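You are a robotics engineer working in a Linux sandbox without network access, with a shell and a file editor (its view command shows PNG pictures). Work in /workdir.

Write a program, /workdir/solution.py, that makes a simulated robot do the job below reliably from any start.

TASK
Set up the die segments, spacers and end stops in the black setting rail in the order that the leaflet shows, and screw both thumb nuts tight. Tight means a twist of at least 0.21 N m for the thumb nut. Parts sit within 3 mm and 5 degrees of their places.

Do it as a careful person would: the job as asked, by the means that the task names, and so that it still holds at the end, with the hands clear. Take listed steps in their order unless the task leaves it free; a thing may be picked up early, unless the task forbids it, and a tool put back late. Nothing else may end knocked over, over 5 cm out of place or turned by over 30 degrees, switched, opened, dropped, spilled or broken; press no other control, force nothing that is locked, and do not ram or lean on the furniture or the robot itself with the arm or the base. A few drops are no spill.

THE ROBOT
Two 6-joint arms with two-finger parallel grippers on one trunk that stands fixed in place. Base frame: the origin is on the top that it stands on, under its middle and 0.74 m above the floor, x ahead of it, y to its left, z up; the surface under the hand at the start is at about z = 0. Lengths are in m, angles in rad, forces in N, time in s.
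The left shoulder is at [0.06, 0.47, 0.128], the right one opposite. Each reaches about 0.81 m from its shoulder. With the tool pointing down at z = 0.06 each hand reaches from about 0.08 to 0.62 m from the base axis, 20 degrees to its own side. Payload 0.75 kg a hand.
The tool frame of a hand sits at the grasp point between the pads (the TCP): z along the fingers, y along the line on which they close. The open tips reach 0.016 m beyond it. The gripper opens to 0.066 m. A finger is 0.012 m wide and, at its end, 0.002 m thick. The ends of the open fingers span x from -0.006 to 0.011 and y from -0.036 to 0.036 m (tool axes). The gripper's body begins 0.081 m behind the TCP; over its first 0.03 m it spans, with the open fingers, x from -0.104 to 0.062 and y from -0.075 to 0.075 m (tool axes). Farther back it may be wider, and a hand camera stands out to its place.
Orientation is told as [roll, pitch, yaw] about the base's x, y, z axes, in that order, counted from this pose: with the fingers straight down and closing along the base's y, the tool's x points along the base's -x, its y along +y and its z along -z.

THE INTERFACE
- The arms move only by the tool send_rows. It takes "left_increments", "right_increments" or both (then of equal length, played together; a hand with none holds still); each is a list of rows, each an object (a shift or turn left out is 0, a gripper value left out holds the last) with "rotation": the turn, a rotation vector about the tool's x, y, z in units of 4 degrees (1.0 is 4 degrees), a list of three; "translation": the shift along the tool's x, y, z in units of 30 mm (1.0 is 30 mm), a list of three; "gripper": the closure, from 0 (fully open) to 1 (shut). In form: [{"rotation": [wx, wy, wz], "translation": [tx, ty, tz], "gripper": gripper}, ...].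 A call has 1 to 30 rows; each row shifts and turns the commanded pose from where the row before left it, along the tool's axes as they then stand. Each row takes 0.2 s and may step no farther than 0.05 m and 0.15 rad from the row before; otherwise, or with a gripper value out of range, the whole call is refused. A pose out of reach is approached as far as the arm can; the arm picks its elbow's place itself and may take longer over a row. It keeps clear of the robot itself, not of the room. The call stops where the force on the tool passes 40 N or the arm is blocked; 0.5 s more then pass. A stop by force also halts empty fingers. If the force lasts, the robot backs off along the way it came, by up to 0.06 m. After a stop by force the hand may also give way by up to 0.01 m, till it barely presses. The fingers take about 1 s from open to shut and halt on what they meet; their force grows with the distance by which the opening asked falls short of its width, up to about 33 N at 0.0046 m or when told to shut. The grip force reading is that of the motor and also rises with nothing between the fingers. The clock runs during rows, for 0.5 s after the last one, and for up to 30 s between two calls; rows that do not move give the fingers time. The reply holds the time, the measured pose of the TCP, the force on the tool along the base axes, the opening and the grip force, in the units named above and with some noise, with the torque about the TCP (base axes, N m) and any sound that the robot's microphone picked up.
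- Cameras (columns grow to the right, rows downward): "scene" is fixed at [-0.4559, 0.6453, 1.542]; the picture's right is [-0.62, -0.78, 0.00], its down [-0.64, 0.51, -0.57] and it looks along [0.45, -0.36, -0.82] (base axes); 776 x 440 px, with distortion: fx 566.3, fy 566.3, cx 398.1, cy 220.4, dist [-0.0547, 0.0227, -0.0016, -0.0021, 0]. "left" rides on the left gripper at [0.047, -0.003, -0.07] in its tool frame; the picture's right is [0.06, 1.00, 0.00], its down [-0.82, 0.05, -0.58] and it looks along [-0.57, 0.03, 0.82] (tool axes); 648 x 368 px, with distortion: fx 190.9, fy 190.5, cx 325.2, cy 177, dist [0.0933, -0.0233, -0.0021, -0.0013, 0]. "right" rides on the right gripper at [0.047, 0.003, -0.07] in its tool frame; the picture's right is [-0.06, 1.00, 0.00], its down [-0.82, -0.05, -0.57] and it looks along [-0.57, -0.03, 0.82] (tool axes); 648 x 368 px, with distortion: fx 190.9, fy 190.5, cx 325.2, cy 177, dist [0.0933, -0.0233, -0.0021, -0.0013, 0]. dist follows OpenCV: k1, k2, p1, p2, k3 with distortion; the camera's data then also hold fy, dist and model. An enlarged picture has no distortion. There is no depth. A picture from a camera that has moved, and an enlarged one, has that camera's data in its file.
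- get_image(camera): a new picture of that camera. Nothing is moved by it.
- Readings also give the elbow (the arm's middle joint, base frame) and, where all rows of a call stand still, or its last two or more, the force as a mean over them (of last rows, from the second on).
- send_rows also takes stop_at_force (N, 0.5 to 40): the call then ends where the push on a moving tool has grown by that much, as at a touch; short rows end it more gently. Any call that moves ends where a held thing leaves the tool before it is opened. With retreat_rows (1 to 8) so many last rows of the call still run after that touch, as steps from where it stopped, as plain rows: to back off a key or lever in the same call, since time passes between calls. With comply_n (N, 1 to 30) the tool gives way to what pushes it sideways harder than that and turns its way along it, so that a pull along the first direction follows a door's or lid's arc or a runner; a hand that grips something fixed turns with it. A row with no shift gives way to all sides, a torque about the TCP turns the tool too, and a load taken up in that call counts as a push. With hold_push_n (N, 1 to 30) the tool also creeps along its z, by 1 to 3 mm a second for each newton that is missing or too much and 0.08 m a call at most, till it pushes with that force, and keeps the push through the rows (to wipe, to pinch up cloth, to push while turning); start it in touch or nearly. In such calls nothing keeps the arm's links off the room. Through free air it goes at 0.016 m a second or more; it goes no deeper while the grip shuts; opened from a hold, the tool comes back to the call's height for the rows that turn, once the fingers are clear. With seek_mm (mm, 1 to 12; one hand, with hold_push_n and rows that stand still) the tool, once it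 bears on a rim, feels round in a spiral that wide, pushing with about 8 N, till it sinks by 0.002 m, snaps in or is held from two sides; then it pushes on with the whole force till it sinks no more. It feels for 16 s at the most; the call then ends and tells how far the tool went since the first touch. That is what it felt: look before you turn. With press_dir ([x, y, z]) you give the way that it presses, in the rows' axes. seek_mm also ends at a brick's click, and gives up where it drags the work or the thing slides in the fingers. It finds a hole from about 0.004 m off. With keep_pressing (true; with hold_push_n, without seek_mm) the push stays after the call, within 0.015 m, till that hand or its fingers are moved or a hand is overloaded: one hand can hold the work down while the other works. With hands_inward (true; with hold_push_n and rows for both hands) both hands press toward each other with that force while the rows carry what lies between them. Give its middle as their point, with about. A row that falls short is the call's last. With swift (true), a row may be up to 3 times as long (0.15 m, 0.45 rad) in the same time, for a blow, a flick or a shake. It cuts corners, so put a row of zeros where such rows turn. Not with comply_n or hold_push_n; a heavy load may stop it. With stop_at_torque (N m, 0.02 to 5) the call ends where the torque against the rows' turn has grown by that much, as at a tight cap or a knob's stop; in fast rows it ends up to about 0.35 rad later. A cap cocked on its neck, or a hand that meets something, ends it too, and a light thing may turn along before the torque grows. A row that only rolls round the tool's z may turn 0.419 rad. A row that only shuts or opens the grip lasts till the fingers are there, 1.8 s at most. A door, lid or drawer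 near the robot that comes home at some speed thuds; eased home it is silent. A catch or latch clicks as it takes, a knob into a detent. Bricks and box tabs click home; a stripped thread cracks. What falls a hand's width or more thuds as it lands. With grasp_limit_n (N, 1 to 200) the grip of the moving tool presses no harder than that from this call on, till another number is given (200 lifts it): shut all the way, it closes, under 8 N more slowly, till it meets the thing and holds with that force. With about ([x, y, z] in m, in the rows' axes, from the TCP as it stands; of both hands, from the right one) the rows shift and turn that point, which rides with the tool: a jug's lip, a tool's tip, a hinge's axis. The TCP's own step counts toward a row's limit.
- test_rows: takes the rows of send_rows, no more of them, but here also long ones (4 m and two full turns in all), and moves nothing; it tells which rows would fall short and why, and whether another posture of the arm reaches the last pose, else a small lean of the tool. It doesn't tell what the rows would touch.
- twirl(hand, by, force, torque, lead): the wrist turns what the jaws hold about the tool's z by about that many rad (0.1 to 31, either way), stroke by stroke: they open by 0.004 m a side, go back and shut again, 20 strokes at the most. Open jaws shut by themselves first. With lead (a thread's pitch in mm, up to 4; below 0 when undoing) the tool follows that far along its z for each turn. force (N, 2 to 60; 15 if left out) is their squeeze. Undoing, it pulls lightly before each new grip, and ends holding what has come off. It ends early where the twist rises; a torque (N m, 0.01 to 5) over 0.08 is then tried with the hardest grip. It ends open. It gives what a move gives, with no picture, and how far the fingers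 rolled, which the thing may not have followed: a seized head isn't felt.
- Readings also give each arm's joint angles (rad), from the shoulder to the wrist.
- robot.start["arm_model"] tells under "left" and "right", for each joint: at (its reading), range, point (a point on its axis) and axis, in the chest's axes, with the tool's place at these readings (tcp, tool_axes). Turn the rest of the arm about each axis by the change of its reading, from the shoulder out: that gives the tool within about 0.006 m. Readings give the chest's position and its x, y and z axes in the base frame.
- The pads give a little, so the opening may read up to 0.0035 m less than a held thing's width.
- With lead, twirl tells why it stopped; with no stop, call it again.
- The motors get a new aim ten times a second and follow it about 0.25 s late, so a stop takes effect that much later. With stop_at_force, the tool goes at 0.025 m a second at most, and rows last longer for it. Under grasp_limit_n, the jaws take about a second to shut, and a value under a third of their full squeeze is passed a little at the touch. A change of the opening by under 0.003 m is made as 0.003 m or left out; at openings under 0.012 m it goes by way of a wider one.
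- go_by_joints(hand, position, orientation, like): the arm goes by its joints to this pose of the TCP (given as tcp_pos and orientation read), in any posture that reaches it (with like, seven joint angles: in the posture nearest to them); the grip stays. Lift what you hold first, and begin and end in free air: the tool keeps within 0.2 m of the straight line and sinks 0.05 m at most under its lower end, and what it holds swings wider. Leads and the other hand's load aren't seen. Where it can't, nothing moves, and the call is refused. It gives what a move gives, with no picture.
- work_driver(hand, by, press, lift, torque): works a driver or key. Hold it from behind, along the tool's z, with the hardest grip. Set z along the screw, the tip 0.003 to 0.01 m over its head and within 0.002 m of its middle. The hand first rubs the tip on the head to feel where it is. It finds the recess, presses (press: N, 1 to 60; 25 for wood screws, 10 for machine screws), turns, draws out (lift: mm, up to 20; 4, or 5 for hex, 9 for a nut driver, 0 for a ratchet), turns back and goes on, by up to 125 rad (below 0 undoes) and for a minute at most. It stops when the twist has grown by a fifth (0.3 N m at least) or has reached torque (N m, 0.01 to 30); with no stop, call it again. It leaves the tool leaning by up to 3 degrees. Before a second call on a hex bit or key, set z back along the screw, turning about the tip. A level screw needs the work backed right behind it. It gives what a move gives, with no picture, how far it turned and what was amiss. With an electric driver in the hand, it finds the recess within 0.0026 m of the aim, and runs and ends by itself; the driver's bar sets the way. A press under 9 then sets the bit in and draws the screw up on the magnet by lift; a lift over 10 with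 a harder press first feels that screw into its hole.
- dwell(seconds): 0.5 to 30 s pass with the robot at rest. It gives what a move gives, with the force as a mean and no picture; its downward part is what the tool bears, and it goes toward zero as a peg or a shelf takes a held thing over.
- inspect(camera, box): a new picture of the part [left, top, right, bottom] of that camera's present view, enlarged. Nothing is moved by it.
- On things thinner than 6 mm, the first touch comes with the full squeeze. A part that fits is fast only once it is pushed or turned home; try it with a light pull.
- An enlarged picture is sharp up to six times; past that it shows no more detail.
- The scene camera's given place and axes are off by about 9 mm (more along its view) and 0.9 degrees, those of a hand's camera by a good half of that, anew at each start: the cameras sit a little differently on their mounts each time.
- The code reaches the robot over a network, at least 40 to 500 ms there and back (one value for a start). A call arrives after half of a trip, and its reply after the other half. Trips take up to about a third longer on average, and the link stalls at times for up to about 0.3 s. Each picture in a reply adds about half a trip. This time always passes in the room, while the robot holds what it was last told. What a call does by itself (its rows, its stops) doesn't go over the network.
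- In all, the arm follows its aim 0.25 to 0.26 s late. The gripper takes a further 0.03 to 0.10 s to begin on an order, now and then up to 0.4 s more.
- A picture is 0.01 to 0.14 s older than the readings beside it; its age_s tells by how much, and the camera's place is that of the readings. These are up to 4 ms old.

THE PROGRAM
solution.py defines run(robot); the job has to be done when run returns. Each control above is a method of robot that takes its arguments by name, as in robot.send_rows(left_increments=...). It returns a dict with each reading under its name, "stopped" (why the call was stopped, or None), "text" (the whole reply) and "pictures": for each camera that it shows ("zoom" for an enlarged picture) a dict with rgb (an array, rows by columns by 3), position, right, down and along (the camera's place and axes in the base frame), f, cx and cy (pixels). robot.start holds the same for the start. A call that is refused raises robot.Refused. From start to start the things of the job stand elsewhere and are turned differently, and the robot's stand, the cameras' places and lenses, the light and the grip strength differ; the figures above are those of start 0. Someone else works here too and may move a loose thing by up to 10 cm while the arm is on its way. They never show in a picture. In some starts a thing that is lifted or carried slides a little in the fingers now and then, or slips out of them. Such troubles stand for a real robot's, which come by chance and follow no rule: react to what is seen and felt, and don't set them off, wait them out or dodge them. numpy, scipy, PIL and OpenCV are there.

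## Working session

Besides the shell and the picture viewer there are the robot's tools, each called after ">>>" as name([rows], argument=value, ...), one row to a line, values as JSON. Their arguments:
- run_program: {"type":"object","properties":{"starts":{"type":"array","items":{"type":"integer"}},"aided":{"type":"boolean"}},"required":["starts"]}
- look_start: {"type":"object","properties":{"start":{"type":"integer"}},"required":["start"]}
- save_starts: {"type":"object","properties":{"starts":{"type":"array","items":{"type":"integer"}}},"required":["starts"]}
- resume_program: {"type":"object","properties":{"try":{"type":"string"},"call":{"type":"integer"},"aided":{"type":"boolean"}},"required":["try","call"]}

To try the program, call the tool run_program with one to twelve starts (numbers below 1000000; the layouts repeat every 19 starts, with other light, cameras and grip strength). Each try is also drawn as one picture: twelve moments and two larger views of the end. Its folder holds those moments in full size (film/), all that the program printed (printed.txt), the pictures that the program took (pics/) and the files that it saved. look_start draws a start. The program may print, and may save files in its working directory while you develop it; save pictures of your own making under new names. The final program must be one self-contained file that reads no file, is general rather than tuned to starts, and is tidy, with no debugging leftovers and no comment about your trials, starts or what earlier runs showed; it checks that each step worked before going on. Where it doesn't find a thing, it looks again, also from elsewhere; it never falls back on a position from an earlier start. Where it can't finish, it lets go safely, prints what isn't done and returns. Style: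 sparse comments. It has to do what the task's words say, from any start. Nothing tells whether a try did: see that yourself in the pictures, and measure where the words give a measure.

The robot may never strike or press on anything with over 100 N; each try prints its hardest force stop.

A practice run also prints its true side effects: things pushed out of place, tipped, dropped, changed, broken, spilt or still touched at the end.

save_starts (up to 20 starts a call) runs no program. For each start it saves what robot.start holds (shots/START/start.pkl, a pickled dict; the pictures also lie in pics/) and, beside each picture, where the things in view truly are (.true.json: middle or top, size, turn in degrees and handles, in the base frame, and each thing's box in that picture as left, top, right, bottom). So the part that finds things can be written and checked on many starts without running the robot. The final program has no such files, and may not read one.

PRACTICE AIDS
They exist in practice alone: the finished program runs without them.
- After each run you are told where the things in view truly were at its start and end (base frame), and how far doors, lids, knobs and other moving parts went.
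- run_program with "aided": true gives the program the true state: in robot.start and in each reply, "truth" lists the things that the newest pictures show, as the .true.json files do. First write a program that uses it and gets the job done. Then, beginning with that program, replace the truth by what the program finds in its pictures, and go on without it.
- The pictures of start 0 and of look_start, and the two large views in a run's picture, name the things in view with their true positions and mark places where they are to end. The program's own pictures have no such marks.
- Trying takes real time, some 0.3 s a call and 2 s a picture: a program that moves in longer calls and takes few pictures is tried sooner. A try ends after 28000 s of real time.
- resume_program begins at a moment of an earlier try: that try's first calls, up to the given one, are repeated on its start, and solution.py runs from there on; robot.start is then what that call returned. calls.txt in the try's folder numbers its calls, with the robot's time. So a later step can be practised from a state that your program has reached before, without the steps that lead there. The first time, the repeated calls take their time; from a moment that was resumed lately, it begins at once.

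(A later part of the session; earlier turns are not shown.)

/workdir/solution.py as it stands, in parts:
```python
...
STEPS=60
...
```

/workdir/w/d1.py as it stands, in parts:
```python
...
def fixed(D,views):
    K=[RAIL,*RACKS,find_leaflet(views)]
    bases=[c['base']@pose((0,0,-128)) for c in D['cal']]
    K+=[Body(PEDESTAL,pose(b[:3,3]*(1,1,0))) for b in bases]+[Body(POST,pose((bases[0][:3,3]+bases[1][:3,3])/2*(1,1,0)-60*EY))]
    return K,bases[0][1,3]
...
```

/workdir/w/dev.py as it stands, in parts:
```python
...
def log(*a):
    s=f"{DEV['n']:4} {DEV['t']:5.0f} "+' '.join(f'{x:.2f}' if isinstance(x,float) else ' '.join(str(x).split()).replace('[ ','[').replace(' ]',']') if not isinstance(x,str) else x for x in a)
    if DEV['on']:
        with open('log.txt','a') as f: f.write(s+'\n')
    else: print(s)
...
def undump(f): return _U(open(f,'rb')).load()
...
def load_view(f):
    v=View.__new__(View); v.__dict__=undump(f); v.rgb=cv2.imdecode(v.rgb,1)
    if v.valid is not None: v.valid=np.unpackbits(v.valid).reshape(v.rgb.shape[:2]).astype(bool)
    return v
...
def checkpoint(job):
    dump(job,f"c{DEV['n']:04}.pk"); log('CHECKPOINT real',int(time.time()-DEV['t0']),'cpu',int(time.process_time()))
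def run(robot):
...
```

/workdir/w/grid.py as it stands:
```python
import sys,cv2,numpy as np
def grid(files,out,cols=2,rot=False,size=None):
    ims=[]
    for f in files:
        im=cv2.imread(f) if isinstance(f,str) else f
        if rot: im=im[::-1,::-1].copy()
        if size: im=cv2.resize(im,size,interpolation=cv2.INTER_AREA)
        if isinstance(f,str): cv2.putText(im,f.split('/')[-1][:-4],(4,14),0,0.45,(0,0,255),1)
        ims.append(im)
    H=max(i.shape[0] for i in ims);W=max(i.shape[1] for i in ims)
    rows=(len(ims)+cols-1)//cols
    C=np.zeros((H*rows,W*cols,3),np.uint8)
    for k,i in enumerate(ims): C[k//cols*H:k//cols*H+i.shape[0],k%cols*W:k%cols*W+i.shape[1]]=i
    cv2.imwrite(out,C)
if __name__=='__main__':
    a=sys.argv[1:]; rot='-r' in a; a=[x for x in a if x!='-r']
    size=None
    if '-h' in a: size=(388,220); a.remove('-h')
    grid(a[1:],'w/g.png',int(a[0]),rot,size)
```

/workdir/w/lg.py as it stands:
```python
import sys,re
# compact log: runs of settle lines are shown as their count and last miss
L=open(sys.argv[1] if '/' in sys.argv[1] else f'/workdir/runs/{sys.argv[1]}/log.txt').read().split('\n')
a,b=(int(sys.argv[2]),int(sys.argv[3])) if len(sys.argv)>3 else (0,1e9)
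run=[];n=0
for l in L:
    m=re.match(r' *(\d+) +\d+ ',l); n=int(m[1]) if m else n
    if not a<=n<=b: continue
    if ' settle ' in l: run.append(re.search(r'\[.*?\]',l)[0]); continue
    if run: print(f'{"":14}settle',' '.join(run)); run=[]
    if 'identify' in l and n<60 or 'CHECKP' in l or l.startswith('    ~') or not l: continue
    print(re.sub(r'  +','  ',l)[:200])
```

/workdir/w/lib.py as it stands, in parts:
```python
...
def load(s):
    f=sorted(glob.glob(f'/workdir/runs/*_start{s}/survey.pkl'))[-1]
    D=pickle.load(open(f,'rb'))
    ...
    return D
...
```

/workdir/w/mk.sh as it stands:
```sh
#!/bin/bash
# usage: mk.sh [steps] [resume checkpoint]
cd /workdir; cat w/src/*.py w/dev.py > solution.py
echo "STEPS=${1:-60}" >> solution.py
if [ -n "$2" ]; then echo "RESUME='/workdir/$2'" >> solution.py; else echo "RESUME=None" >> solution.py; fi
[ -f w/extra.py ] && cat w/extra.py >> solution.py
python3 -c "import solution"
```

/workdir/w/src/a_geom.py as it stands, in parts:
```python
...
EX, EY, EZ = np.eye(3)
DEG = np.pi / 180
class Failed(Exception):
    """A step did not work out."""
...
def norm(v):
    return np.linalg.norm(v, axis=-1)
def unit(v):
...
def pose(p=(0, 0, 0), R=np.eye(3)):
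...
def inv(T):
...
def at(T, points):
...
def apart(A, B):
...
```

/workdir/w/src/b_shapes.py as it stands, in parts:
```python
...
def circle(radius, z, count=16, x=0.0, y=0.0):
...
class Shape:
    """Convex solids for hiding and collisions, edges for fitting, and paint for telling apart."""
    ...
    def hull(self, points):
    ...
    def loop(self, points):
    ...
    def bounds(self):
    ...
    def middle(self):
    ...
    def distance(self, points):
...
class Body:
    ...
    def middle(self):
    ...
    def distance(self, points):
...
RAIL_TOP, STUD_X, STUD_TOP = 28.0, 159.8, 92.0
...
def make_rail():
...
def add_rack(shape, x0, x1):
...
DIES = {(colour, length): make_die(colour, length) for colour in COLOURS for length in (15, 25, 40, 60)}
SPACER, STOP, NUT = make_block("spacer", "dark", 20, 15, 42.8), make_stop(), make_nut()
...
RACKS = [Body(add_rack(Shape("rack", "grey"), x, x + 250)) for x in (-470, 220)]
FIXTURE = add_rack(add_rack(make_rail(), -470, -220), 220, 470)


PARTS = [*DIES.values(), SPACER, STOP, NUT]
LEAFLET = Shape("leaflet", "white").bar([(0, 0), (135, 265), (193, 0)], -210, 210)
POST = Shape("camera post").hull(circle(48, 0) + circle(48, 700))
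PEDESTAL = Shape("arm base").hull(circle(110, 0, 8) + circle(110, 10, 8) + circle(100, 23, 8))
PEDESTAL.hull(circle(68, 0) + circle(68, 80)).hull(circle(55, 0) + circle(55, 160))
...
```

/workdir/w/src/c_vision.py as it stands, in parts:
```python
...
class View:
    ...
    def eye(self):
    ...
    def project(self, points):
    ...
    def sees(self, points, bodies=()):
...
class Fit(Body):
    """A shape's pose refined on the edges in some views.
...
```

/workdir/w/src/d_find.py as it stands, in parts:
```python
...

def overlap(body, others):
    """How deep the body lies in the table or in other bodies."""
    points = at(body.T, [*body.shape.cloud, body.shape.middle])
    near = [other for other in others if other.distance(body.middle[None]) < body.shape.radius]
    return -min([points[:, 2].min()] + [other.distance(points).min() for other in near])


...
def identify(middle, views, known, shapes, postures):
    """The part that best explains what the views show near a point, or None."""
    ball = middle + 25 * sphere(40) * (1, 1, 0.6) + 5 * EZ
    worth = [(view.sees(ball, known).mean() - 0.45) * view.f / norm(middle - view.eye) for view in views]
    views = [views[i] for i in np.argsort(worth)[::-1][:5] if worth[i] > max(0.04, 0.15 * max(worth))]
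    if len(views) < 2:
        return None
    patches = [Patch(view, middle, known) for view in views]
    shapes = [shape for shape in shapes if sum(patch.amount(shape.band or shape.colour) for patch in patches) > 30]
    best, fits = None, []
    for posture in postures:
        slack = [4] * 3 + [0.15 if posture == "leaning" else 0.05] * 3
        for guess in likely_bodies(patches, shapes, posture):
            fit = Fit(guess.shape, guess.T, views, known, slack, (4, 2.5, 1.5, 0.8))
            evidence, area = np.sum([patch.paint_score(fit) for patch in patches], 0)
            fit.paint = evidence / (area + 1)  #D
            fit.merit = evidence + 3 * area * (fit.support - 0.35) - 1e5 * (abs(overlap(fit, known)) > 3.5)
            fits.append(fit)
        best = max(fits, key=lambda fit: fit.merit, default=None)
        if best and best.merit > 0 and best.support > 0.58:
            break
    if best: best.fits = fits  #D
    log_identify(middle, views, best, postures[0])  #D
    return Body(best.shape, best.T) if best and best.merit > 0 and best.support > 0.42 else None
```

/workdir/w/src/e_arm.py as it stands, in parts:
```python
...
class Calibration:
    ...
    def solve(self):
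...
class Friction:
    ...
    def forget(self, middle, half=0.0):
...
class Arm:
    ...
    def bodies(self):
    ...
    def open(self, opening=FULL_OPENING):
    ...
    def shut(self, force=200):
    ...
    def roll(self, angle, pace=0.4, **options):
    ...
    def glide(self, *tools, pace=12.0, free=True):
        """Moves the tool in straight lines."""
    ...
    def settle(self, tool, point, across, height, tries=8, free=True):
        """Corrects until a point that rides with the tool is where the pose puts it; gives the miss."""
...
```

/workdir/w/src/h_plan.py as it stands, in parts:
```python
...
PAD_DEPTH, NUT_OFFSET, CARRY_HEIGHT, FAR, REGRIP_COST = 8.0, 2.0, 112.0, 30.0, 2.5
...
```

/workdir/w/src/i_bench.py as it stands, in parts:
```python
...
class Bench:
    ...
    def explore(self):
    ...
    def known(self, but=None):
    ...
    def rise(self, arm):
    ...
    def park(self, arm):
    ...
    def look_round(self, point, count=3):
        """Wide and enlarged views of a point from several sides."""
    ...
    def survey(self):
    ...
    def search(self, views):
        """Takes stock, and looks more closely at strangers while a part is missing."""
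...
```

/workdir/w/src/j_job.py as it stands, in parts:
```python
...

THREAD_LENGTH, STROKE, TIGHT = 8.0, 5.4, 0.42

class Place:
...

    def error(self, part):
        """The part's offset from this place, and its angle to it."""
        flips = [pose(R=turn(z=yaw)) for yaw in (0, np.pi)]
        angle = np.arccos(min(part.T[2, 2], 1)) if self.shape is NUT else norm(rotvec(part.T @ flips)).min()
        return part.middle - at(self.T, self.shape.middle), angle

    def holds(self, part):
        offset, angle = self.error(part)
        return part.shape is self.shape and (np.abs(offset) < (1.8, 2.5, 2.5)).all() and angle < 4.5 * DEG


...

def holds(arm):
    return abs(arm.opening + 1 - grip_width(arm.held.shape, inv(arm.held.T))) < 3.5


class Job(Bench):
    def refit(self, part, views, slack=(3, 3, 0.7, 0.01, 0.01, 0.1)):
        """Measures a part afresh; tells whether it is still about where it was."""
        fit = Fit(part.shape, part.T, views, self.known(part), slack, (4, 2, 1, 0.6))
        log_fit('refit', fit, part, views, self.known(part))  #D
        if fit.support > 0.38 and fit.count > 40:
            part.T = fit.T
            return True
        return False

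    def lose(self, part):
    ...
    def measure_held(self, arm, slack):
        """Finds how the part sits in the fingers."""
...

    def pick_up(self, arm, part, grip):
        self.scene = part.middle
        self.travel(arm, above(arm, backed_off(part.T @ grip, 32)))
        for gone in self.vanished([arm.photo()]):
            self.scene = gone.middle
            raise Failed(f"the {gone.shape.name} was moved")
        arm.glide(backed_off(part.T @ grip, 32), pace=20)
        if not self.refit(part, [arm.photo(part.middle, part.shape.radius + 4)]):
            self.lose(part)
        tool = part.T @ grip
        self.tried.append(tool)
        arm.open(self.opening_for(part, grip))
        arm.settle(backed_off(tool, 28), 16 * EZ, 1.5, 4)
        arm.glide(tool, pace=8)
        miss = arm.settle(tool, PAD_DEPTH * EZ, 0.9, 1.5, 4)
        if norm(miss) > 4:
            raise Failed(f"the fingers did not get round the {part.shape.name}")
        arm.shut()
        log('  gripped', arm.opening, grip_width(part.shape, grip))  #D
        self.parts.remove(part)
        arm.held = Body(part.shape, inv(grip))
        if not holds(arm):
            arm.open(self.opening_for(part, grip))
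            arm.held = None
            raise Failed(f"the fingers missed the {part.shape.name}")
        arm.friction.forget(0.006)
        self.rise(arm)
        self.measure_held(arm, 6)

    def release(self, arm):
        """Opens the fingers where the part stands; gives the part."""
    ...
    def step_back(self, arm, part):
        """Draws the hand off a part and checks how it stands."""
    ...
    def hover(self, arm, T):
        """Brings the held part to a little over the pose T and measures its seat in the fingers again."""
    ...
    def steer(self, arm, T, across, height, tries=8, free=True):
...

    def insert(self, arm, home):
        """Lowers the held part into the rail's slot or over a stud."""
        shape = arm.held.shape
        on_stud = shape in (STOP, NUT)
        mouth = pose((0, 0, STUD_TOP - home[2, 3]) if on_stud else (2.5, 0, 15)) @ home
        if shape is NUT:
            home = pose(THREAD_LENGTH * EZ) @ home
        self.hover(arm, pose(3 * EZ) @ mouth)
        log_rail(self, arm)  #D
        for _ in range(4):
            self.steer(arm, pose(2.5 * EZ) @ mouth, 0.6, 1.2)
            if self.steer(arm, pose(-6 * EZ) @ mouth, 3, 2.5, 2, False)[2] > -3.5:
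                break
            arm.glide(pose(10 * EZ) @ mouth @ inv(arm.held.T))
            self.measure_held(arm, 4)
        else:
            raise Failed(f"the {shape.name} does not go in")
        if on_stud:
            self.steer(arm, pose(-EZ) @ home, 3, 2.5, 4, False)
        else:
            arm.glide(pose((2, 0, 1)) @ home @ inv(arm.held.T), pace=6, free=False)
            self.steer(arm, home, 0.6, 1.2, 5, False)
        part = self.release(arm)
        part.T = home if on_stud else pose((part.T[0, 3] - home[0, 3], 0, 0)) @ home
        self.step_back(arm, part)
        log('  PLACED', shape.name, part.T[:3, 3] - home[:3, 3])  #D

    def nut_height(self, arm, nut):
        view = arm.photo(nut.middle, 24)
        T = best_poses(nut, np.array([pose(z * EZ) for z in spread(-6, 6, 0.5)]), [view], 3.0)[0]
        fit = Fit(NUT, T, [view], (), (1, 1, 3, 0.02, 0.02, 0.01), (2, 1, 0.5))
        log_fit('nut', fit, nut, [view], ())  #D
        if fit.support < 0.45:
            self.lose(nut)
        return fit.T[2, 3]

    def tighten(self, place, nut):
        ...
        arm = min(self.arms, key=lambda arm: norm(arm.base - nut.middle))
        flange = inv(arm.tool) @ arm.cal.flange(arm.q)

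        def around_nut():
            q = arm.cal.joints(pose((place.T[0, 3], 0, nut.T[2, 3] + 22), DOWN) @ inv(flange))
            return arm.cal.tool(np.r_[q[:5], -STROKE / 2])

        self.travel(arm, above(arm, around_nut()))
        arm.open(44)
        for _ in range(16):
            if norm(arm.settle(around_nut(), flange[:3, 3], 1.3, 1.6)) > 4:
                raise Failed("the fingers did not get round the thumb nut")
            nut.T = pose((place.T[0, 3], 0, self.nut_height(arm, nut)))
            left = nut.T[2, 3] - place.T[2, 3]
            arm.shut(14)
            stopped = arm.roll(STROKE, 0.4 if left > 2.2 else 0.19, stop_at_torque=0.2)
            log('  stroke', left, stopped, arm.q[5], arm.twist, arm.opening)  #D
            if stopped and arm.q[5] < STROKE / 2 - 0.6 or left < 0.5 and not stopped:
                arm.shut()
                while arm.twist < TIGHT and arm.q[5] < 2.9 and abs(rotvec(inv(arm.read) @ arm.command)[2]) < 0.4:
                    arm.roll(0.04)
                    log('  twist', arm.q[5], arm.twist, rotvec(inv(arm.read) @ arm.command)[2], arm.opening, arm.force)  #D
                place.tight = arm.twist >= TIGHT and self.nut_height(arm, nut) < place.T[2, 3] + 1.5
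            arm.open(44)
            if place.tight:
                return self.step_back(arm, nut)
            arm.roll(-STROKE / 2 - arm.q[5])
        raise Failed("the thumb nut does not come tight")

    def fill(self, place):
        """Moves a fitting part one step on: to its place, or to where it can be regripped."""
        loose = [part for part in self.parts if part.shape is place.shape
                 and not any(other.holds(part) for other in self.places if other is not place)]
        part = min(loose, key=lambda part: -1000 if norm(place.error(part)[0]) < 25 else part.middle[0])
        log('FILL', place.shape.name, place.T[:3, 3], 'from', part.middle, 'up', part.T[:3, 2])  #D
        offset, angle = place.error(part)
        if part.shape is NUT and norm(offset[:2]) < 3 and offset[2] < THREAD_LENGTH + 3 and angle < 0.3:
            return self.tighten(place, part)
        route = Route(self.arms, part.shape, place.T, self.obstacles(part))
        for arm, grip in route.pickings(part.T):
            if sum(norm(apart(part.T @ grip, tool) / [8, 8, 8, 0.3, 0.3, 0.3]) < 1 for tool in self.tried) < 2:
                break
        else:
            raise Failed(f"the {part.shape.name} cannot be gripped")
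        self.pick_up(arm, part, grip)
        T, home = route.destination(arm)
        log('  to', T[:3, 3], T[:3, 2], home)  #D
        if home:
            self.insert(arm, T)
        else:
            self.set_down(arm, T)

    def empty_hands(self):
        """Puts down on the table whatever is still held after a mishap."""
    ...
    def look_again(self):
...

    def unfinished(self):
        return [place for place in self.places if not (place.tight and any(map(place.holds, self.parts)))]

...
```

View /workdir/w/g.png

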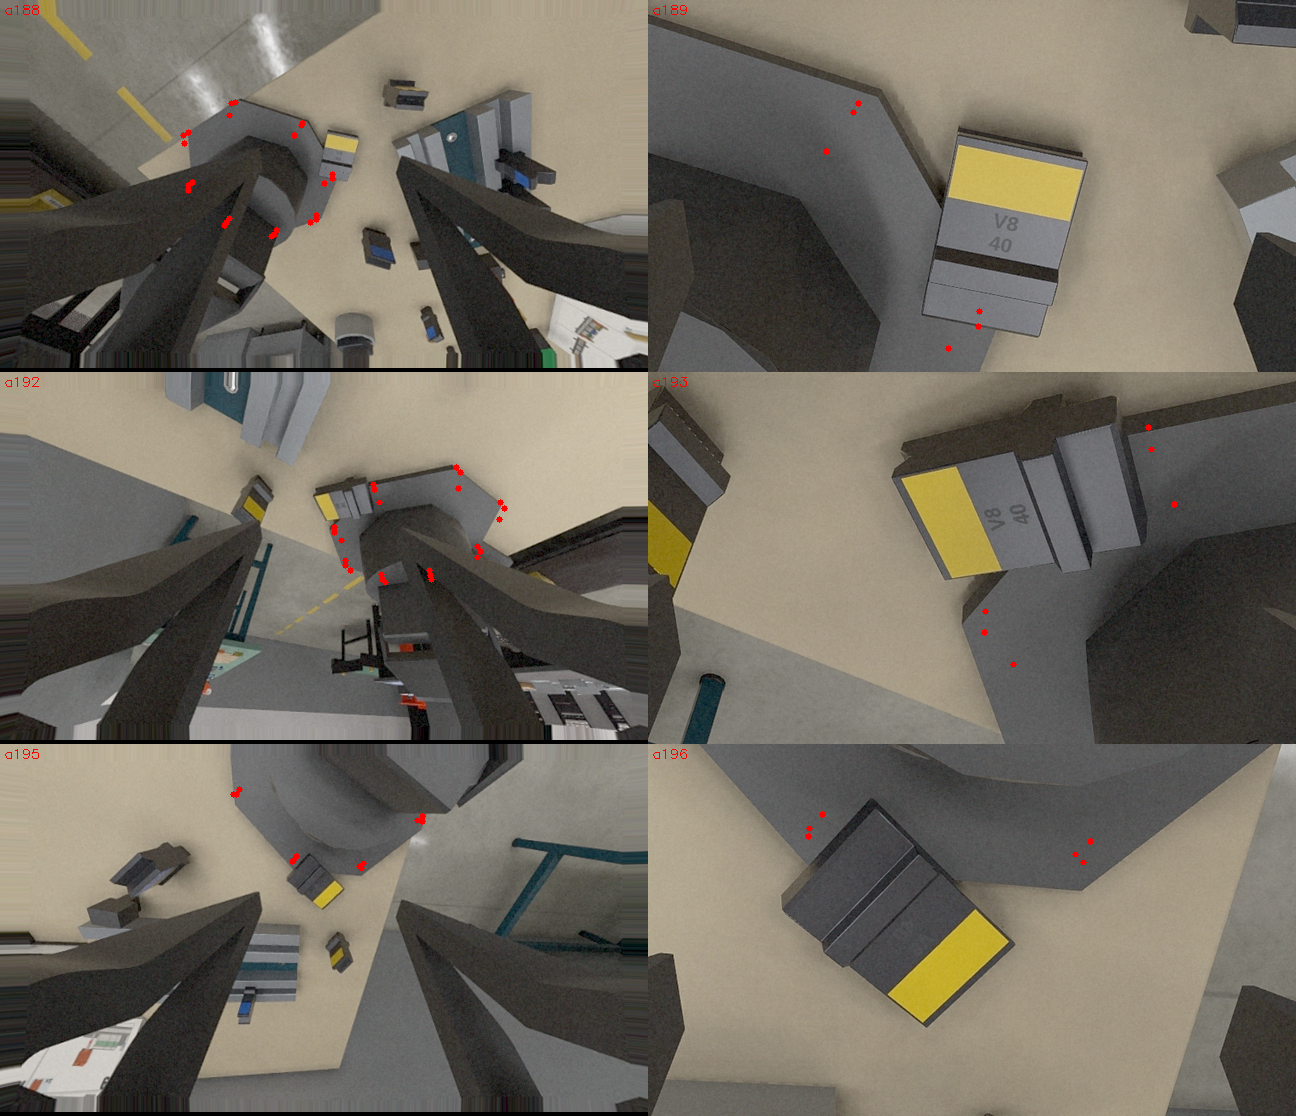

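```bash
cd /workdir && export OMP_NUM_THREADS=1 OPENBLAS_NUM_THREADS=1 && cat > w/q2.py <<'E'
exec(open('/workdir/w/lib.py').read())
R='runs/011_start1/'
job=undump(sorted(glob.glob(R+'c*.pk'))[5])
V={n:load_view(R+f'v{n:04}.pk') for n in (188,189,192,193,195,196)}
def tri(obs):
    A=np.zeros((3,3)); b=np.zeros(3)
    for n,(u,w) in obs:
        v=V[n]; s=v.size[0]/648; d=unit(v.T[:3,:3]@np.r_[(np.array([u,w])*s-v.centre)/v.f,1]); P=np.eye(3)-np.outer(d,d); A+=P; b+=P@v.eye
    p=np.linalg.solve(A,b); print(p-job.arms[0].base*(1,1,0), [ (V[n].project(p)*648/V[n].size[0]-uv).round(1) for n,uv in obs])
print(V[189].size)
tri([(189,(877-648,97)),(193,(963-648,622-372)),(196,(1082-648,890-744))])
tri([(189,(882-648,89)),(193,(963-648,603-372))])
tri([(188,(239,100)),(192,(345,571-372)),(195,(418,330+486-744))])
for r in range(108,130,2):
  for h in (4,6,8,10,12,16):
    s=Shape('p').hull(circle(r,0,8)+circle(r,h,8)); s.loop(circle(r,0,8)); s.loop(circle(r,h,8))
    f=Fit(s,job.fixed[-2].T,list(V.values()),[],[3,3,.3,.001,.001,.03],(4,2,1))
    if f.support>.3: print(r,h,round(f.support,2),f.count,apart(f.T,job.fixed[-2].T)/[1,1,1,DEG,DEG,DEG])
D=load(16)
for s,p,t in D['things']:
    if p[1]<-90: print(t['name'],p,t['centre'],t['size'])
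E
python3 w/q2.py
```

```text
[648 372]
[-43.  110.2   9.4] [array([-0.8, -0.2]), array([-1.3,  0.7]), array([-1.7, -0.6])]
[-42.6 110.5   0.4] [array([-0.4,  0.4]), array([-0.4, -0.2])]
[-99.4  44.2  13.8] [array([-5.9,  5.4]), array([ 0.3, -4.8]), array([3.9, 7. ])]
112 16 0.34 589 [ 0.4  3.8  0.1  0.   0.  -0.1]
116 8 0.35 599 [-0.9  1.1  0.8  0.   0.  -0.1]
116 10 0.46 597 [-0.7  1.2  0.1 -0.   0.   0. ]
116 12 0.36 597 [-0.7  0.7 -0.3 -0.  -0.  -0.1]
118 6 0.32 608 [-1.2  0.3  0.   0.   0.  -0.1]
118 10 0.42 603 [-0.7 -1.4  0.   0.   0.  -0. ]
118 12 0.34 604 [ 0.3 -1.  -0.5 -0.  -0.  -0. ]
120 6 0.31 612 [ 0.5 -0.7  0.1  0.   0.   0.1]
120 8 0.33 612 [ 2.3 -0.4  0.5  0.   0.   0.1]
120 10 0.44 613 [ 3.1 -0.3  0.  -0.   0.   0.1]
spacer block [ 329. -164.   22.] [0.096, -0.359, 0.022] [0.02, 0.026, 0.043]
middle green die segment [ 439. -111.   54.] [0.149, -0.469, 0.054] [0.025, 0.026, 0.061]
thumb nut [ -31. -118.    9.] [0.142, 0.001, 0.009] [0.03, 0.03, 0.018]
middle green die segment [ 439. -109.   54.] [0.151, -0.469, 0.054] [0.025, 0.026, 0.061]
```

```bash
cd /workdir && export OMP_NUM_THREADS=1 OPENBLAS_NUM_THREADS=1 && cat > w/q3.py <<'E'
exec(open('/workdir/w/lib.py').read())
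D=load(16)
p=np.array([439,-110,40.]); vs=[v for l in D['wide'] for v in l]+D['zoom']
vs=[v for v in vs if v.sees(p[None])[0]]
vs.sort(key=lambda v:-v.f/norm(p-v.eye))
ims=[]
for i,v in enumerate(vs[:6]):
    u=v.project(p); r=90*v.f/norm(p-v.eye); M=np.array([[200/r,0,200-u[0]*200/r],[0,200/r,200-u[1]*200/r]])
    im=cv2.warpAffine((255*(v.rgb[...,::-1]/255.)**.55).astype(np.uint8),M,(400,400),flags=cv2.INTER_CUBIC)
    cv2.imwrite(f'/tmp/a{i}.png',im); ims.append(f'/tmp/a{i}.png')
import subprocess; subprocess.run(['python3','w/grid.py','3']+ims)
E
python3 w/q3.py
```

```text
(no output)
```

View /workdir/w/g.png

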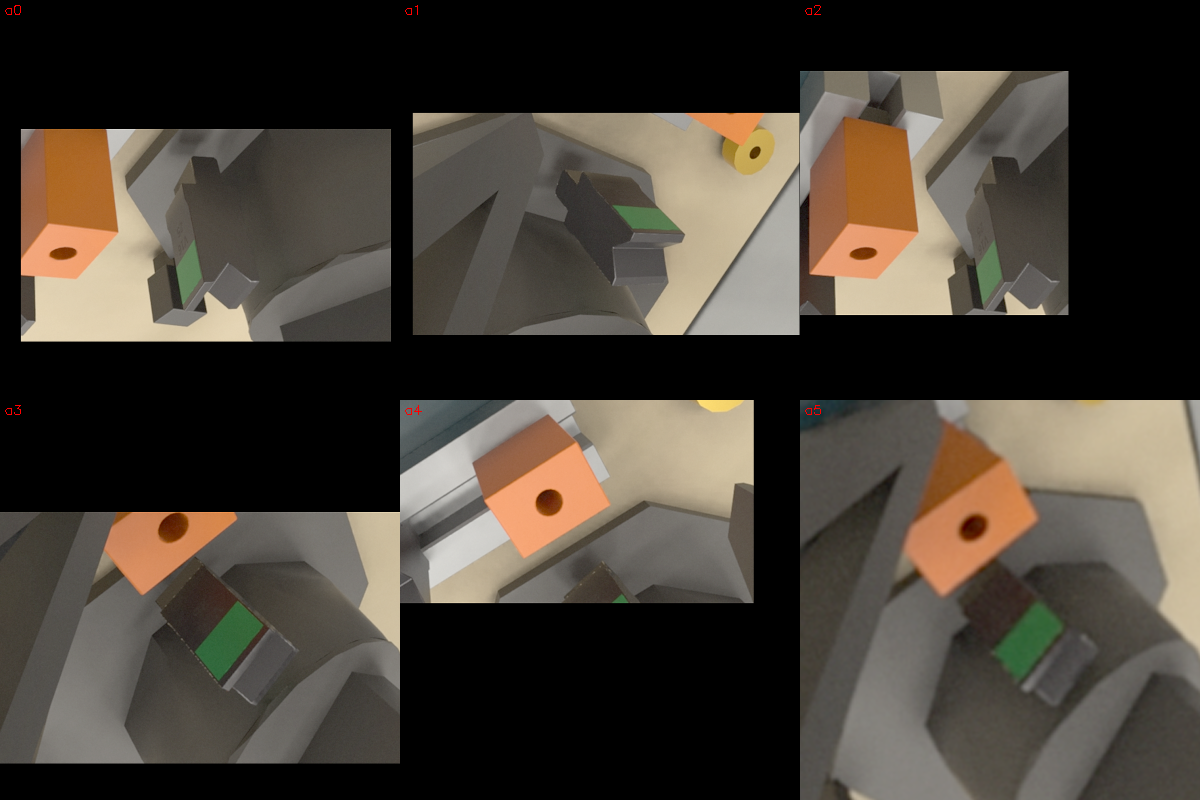

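View /workdir/runs/011_start0/film.png

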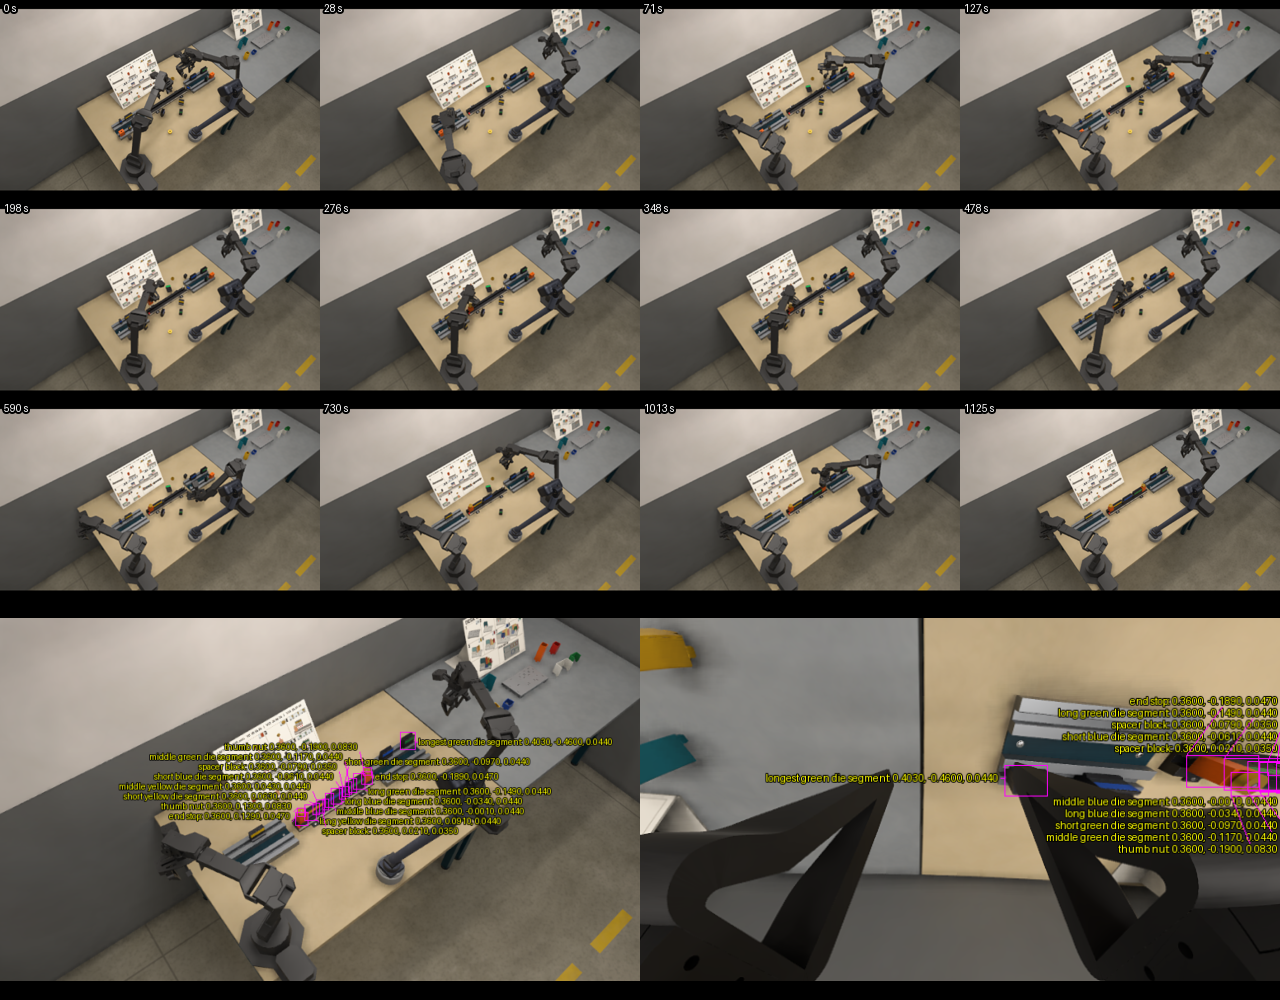

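```bash
cd /workdir && python3 w/lg.py 011_start4 107 201 | grep -v identify | cut -c1-260; python3 w/lg.py 011_start2 500 545 | grep -v identify| cut -c1-260; grep CHECKP runs/011_start{0,2,4}/log.txt | awk -F: '{a[$1]=$0} END{for(k in a) print a[k]}'
```

```text
 111  283  refit thumb nut n 209 sup 0.94 moved [-0.1 -0.1 -0.] [0.1 -0. -0.1] at [21.3 -70.3 9.2]
              settle [-4. -1.5 -3.8] [-0.7 -1.2 0.6] [2.2 -0.2 3.4] [1.8 -0.3 -0.8] [0.8 -0.7 -1.]
 117  290  gripped 27.00 29.50
 119  293  held thumb nut n 172 sup 0.97 moved [-0.3 0. 0.1] [0. -0.2 0.] at [17.1 -70.2 122.5]
 119  293  to [-159.8 0. 74.] [0. 0. 1.] True
 122  296  held thumb nut n 171 sup 0.97 moved [-0. -0. 0.1] [0. -0. 0.] at [-159.4 0.6 115.2]
 123  296  rail n 431 sup 0.70 [-0.1 0. 0.3] [-0.1 0. 0.]
              settle [-0. 0.8 -12.] [0.1 -0.3 0.5] [0.1 -0.3 -8.] [-0.1 -0.5 -6.3] [-0.2 -0.5 -6.4]
 128  301  held thumb nut n 172 sup 0.96 moved [0. -0. -0.] [0. 0.1 0.1] at [-159. 1.2 111.3]
              settle [-0.3 0.1 -7.3] [0.4 0.8 -0.7] [-0.4 0. -0.1] [-0.4 0. -8.6] [-1.7 -0.9 -6.4] [-1.8 -0.8 -6.4]
 134  306  held thumb nut n 172 sup 0.97 moved [0.1 -0. -0.1] [0. 0.2 0.1] at [-159.5 0.6 111.7]
              settle [0.3 0.7 -7.5] [-0.6 0.2 -1.6] [-0.2 0.4 0.6] [-0.2 0.4 -7.9] [-0.8 -0. -6.3] [-0.8 -0.1 -6.3]
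 140  310  held thumb nut n 171 sup 0.98 moved [-0. 0. -0.] [0.1 0. 0.1] at [-159.6 0.7 111.3]
              settle [0.3 0.6 -7.1] [0.1 0.6 -1.4] [0.1 0.4 0.9] [0.1 0.4 -7.6] [-0.5 -0.2 -6.4] [-0.6 -0.3 -6.4]
 146  315  held thumb nut n 171 sup 0.97 moved [-0.1 -0. 0.1] [0.1 -0.2 0.] at [-158.9 1.3 113.6]
 146  315 TROUBLE the thumb nut does not go in
 161  344  stock 18 missing [] strangers []
 161  344 FILL thumb nut [-159.8 0. 74.] from [-129.7 -207.8 8.6] up [0. 0. 1.]
 161  344  picking left cost 0.74 1.43 grip z [0. 0. -1.] y [-0.5 0.9 0.]
 165  352  refit thumb nut n 217 sup 0.92 moved [-0.4 -0.2 0.2] [0.1 -0.1 -0.2] at [-130. -208. 8.8]
              settle [1.2 -2.3 -3.8] [0.8 -2.3 0.8] [-0.2 0.6 0.4] [0.4 -1.6 1.5] [-0.2 0.6 -0.1]
 171  359  gripped 28.90 29.50
 173  361  held thumb nut n 210 sup 0.99 moved [-0.7 0.1 0.3] [-0.2 -0.2 0.] at [-130.7 -207.2 119.4]
 173  361  to [-159.8 0. 74.] [0. 0. 1.] True
 176  365  held thumb nut n 211 sup 0.97 moved [0.1 0. -0.2] [-0.2 0.3 -0.] at [-160.8 0.5 115.4]
 177  365  rail n 106 sup 0.95 [-0.4 -0.2 0.3] [0. -0.1 -0.]
              settle [0.8 0.1 -12.5] [-1.5 1. -0.4] [0.2 -0.8 -1.5] [-0.7 0.2 -1.1] [-0.7 0.2 -9.6] [-2.7 -0.5 -5.3] [-3.4 -1. -4.8]
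 184  372  held thumb nut n 186 sup 0.97 moved [0.4 -0.1 -0.6] [-0.4 12. 0.1] at [-159.8 0.9 110.]
              settle [1.7 0.5 -6.7] [-0.6 -0.4 -1.4] [-0.6 -0.3 -1.] [-0.6 -0.3 -9.5] [-1.9 -1.4 -5.7] [-2.3 -1.7 -5.4]
 190  377  held thumb nut n 187 sup 0.96 moved [0.4 0. -0.9] [0.5 6.2 -0.2] at [-160.6 0.9 113.5]
              settle [1.3 0.8 -9.5] [1. 0.1 -1.4] [0. 0.3 1.9] [0.9 -0.8 0.6] [-0.4 -1.5 -0.9] [0.6 0.2 0.3] [0.6 0.2 -8.2] [0.6 1.2 0.2] [0.6 1.2 -4.8] [0.9 1.5 -0.9]
 201  388  refit thumb nut n 211 sup 0.97 moved [-0.5 -0.4 -0.1] [-0.3 0.1 -0.] at [-160.3 -0.4 90.9]
 201  388  PLACED thumb nut [-0.5 -0.4 -0.1]
 201  388 FILL thumb nut [-159.8 0. 74.] from [-160.3 -0.4 90.9] up [0. 0. 1.]
              settle [-0.2 0.1 -0.6] [-0.2 0.1 -9.1] [-2.3 -1.8 -5.9] [-2.2 -0.5 -5.1]
 504  690  held blue 15 m n 228 sup 0.98 moved [-0. 0.1 0.1] [-0.2 -0. -0.1] at [31.2 1.6 65.1]
              settle [2.2 -1.4 -4.1] [-0.5 -1.4 0.8] [-1. 0.4 0.3] [0.6 0.2 0.6] [0.6 0.2 -7.9] [-0.5 0.5 -2.2] [-3.6 0.2 -8.2] [-2.4 0.1 -4.7] [-2.2 0.5 -3.] [-2.1 0.6 -2.6] [-2.1 0.7 -2.6] [-1.9 0.8 -2.8]
 518  703  refit blue 15 m n 122 sup 0.96 moved [-0. 0.4 0.] [-0.3 -0.3 0.7] at [33.7 0.4 43.5]
 518  703  PLACED blue 15 mm die segment [2. 0.2 0.]
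 518  703 FILL blue 15 mm die segment [31.8 0. 13.] from [33.7 0.4 43.5] up [-0. 0. 1.]
 518  703  picking right cost 0.96 2.07 grip z [0. 0. -1.] y [-0. -1. 0.]
 524  716  refit blue 15 m n 222 sup 0.95 moved [-0.4 -0.4 -0.6] [0.2 0.3 0.9] at [33.3 -0. 43.]
              settle [5. 1.9 -2.8] [3.1 1.6 -1.6] [2.6 1.3 -1.5] [1.2 1.6 -0.] [1.1 1.5 1.1] [-0.3 0.8 2.7] [1.8 -1.1 -3.6] [1.1 -0.3 -0.] [-1.2 1.2 0.8] [2. -1. -3.4]
 534  726 TROUBLE the fingers did not get round the blue 15 mm die segment
 544  740  stock 18 missing [] strangers []
 544  740 FILL spacer [49.5 0. 13.] from [306.1 95.1 21.8] up [-0. -0. 1.]
 544  740  picking right cost 1.20 2.20 grip z [0. 0. -1.] y [0. 1. 0.]
runs/011_start2/log.txt: 748   991 CHECKPOINT real 723 cpu 48
runs/011_start0/log.txt: 661  1016 CHECKPOINT real 784 cpu 107
runs/011_start4/log.txt: 754  1102 CHECKPOINT real 897 cpu 147
```

```bash
cd /workdir && python3 - <<'E'
import re
def sub(f,a,b,n=1):
    s=open(f).read(); assert s.count(a)>=1,(f,a); open(f,'w').write(s.replace(a,b,n))
f='w/src/b_shapes.py'
sub(f,'''.hull(circle(110, 0, 8) + circle(110, 10, 8) + circle(100, 23, 8))''','''.hull(circle(117, 0, 8) + circle(117, 10, 8))''')
sub(f,'''FIXTURE = add_rack(add_rack(make_rail(), -470, -220), 220, 470)


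PARTS''','''FIXTURE = add_rack(add_rack(make_rail(), -470, -220), 220, 470)
PARTS''')
f='w/src/d_find.py'
sub(f,'''def overlap(body, others):
    """How deep the body lies in the table or in other bodies."""
    points = at(body.T, [*body.shape.cloud, body.shape.middle])
    near = [other for other in others if other.distance(body.middle[None]) < body.shape.radius]
    return -min([points[:, 2].min()] + [other.distance(points).min() for other in near])
''','''def plausible(body, others):
    """Whether the body neither floats nor lies inside something. An arm's base is only roughly known."""
    points = at(body.T, [*body.shape.cloud, body.shape.middle])
    near = [other for other in others if other.distance(body.middle[None]) < body.shape.radius]
    gap = min([points[:, 2].min()] + [other.distance(points).min() for other in near if other.shape is not PEDESTAL])
    return -3.5 < gap < (35 if any(other.shape is PEDESTAL for other in near) else 3.5)
''')
sub(f,'''            fit.merit = evidence + 3 * area * (fit.support - 0.35) - 1e5 * (abs(overlap(fit, known)) > 3.5)''',
'''            fit.merit = evidence + area * (3 * (fit.support - 0.35) - 1.5 * (not plausible(fit, known)))''')
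f='w/src/j_job.py'
s=open(f).read()
a=s.index('THREAD_LENGTH, STROKE'); b=s.index('    def error(self')
s=s[:a]+'''THREAD_LENGTH, STROKE = 8.0, 5.4
TWIST_AIMED, TWIST_NEEDED = 0.39, 0.3


class Place:
    def __init__(self, shape, x, z, play=1.8):
        self.shape, self.T, self.play = shape, pose((x, 0, z)), play
        self.tight = shape is not NUT

'''+s[b:]
a=s.index('    def holds(self, part)'); b=s.index('def holds(arm)')
s=s[:a]+'''    def holds(self, part, play=None):
        offset, angle = self.error(part)
        return part.shape is self.shape and (np.abs(offset) < (play or self.play, 2.5, 2.5)).all() and angle < 4.5 * DEG


def lay_out(order):
    """The places in the rail, in the order in which the leaflet fills them."""
    row = []
    for colour, lengths in order:
        row += [SPACER] * bool(row) + [DIES[colour, length] for length in lengths]
    places, x = [], 18 - STUD_X
    for shape, gaps in zip(row, np.linspace(0.6, 1.8, len(row))):
        length = np.ptp(shape.bounds[:, 0])
        places.append(Place(shape, x + gaps + length / 2, 13, min(3 - gaps, 2)))
        x += length
    left, right = ([Place(STOP, x, 20, 2.5), Place(NUT, x, 74, 2.5)] for x in (-STUD_X, STUD_X))
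    return left + places + right


'''+s[b:]
s=s.replace('def __init__(self, shape, x, z, play=1.8):','def __init__(self, shape, x, z, play):')
s=s.replace('def pick_up(self, arm, part, grip):','def take_hold(self, arm, part, grip):')
s=s.replace('miss = arm.settle(tool, PAD_DEPTH * EZ, 0.9, 1.5, 4)','miss = arm.settle(tool, PAD_DEPTH * EZ, 1.0, 1.5, 6)')
s=s.replace('''        arm.friction.forget(0.006)
        self.rise(arm)
        self.measure_held(arm, 6)
''','''        arm.friction.forget(0.006)
''')
a=s.index('    def insert(self'); b=s.index('    def nut_height')
s=s[:a]+'''    def enter(self, arm, mouth):
        """Dips the held part into an opening, feeling round for it; tells whether it went in."""
        self.steer(arm, pose(2.5 * EZ) @ mouth, 0.6, 1.2)
        for radius in (0, 1.0, 1.8):
            if radius:
                arm.glide(*(pose(p) @ mouth @ inv(arm.held.T) for p in circle(radius, -2.5, 10)), free=False)
                log('  wiggled', radius, (arm.tool @ arm.held.T - mouth)[:3, 3])  #D
            if self.steer(arm, pose(-6 * EZ) @ mouth, 3, 2.5, 2, False)[2] > -3.5:
                return True
        return False

    def slide_home(self, arm, home):
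        """Slides the held part along the slot to its place and lets go."""
        lead = 0.0
        for attempt in range(6):
            arm.glide(pose(lead * EX) @ home @ inv(arm.held.T), pace=4, free=False)
            miss = (home - arm.tool @ arm.held.T)[:3, 3]
            log('    settle', miss, lead)  #D
            if abs(miss[0]) < 0.7 and (miss[2] > -1.5 or attempt):
                break
            lead = np.clip(lead + 0.4 * miss[0], -3, 3)
        part = self.release(arm)
        part.T = pose(-miss[0] * EX) @ home
        self.step_back(arm, part)
        log('  PLACED', part.shape.name, part.middle - at(home, part.shape.middle))  #D

    def insert(self, arm, home):
        """Lowers the held part into the rail's slot or over a stud."""
        shape = arm.held.shape
        on_stud = shape in (STOP, NUT)
        mouth = pose((0, 0, STUD_TOP - home[2, 3]) if on_stud else (2.5, 0, 15)) @ home
        self.hover(arm, pose(3 * EZ) @ mouth)
        for _ in range(4):
            if self.enter(arm, mouth):
                break
            arm.glide(pose(10 * EZ) @ mouth @ inv(arm.held.T))
            self.measure_held(arm, 6)
        else:
            raise Failed(f"the {shape.name} does not go in")
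        if not on_stud:
            arm.glide(pose((2, 0, 1)) @ home @ inv(arm.held.T), pace=6, free=False)
            return self.slide_home(arm, home)
        rest = pose(THREAD_LENGTH * (shape is NUT) * EZ) @ home
        self.steer(arm, pose(-EZ) @ rest, 3, 2.5, 4, False)
        part = self.release(arm)
        part.T = rest
        self.step_back(arm, part)
        log('  PLACED', shape.name, part.T[:3, 3] - rest[:3, 3])  #D

'''+s[b:]
a=s.index('            left = nut.T[2, 3] - place.T[2, 3]'); b=s.index('            arm.open(44)\n            if place.tight')
s=s[:a]+'''            left = nut.T[2, 3] - place.T[2, 3]
            squeeze, pace = (14, 0.4) if left > 2.2 else (22, 0.19)
            arm.shut(squeeze)
            stopped = arm.roll(STROKE, pace, stop_at_torque=0.15)
            log('  stroke', left, stopped, arm.q[5], arm.twist, arm.opening)  #D
            if arm.opening < 25:
                raise Failed("the fingers slid off the thumb nut")
            if left < 2.2 and stopped and arm.q[5] < STROKE / 2 - 0.3 or left < 0.3 and not stopped:
                place.tight = twist_firmly(arm) > TWIST_NEEDED and self.nut_height(arm, nut) < place.T[2, 3] + 1.5
'''+s[b:]
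s=s.replace('''class Job(Bench):
''','''def twist_firmly(arm):
    """Turns on in small steps with the full grip; gives the twist that was reached."""
    arm.shut()
    twists = [0.0]
    while len(twists) < 8 and np.mean(twists[-2:]) < TWIST_AIMED:
        arm.roll(0.035)
        twists.append(arm.twist if arm.opening > 25 else 0.0)
    log('  twists', *twists[1:], 'opening', arm.opening)  #D
    return np.mean(twists[-2:])


class Job(Bench):
''')
s=s.replace('''        self.pick_up(arm, part, grip)
        T, home''','''        self.take_hold(arm, part, grip)
        if part.shape not in (STOP, NUT) and place.holds(part, 12) and abs(grip[1, 1]) > 0.9:
            arm.held.T = inv(arm.tool) @ part.T
            return self.slide_home(arm, pose(-place.error(part)[0][0] * EX) @ part.T)
        self.rise(arm)
        self.measure_held(arm, 6)
        T, home''')
a=s.index('    def unfinished')
s=s[:a]+'''    def audit(self):
        """Measures all that stands in the rail afresh."""
        views = [view for x in (-125, -42, 42, 125) for view in self.look_round(np.array([x, 0, 55.0]), 1)]
        for part in [part for part in self.parts if any(place.holds(part) for place in self.places)]:
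            if not self.refit(part, views[1::2], (2, 1, 1, 0.03, 0.03, 0.03)):
                self.lose(part)
        log('  AUDIT', np.array([min((place.error(part)[0][0] for part in self.parts if part.shape is place.shape), key=abs) for place in self.places]))  #D

    def unfinished(self):
        return [place for place in self.places if not (place.tight and any(map(place.holds, self.parts)))]

    def prepare(self):
        views = self.explore()
        self.places = lay_out((("yellow", (40, 15, 25)), ("blue", (25, 40, 15)), ("green", (15, 25, 40))))
        self.wanted = Counter(place.shape for place in self.places)
        self.tried, self.scene = [], np.zeros(3)
        self.search(views)

    def loose_parts(self, place):
        return [part for part in self.parts if part.shape is place.shape
                and not any(other.holds(part, 12) for other in self.places if other is not place)]

    def work(self):
        """Fills the places in turn until an audit finds all in order, or no more headway is made."""
        troubled, fewest, patience = False, np.inf, 0
        for _ in range(STEPS):
            checkpoint(self)  #D
            if len(self.unfinished()) < fewest:
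                fewest, patience, self.tried = len(self.unfinished()), 24, []
            patience -= 1
            if patience < 0:
                break
            try:
                if troubled:
                    self.empty_hands()
                    self.look_again()
                    troubled = False
                elif not self.unfinished():
                    self.audit()
                    if not self.unfinished():
                        break
                elif self.loose_parts(self.unfinished()[0]):
                    self.fill(self.unfinished()[0])
                else:
                    self.search(self.survey())
                    patience -= 8
            except Failed as trouble:
                log('TROUBLE', trouble)  #D
                troubled = True
        for arm in self.arms:
            self.park(arm)
        log('END', [place.shape.name for place in self.unfinished()])  #D
'''
s=s.replace('''        loose = [part for part in self.parts if part.shape is place.shape
                 and not any(other.holds(part) for other in self.places if other is not place)]
        part = min(loose, key''','''        part = min(self.loose_parts(place), key''')
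open(f,'w').write(s)
E
w/mk.sh 120; ls w/extra.py 2>/dev/null; cat > w/sm.py <<'E'
import sys,glob,re
# one-glance summary of runs
for d in sorted(glob.glob(f'/workdir/runs/{sys.argv[1]}*'),key=lambda d:int(d.split('start')[1])):
    try: L=open(d+'/log.txt').read().split('\n')
    except Exception: continue
    P=[re.search(r'\[\s*(\S+)',l)[1] for l in L if 'PLACED' in l]
    print('==',d.split('/')[-1],'placed',len(P),'setdowns',sum('set down' in l for l in L),'wiggles',sum('wiggled' in l for l in L),([l for l in L if 'CHECKP' in l] or [''])[-1].replace('CHECKPOINT',''))
    k=0
    for l in L:
        if re.search('TROUBLE|SOUND|twists|AUDIT|END|Error|vanished',l) or ' STOP ' in l and 'torque grew' not in l and 'left the tool' not in l:
            k+=1
            if k<14 or 'END' in l: print('  ',re.sub(' +',' ',l).replace('; the commanded pose is now the measured one','').replace(' mm die segment','')[:130])
E
```

```text
(no output)
```

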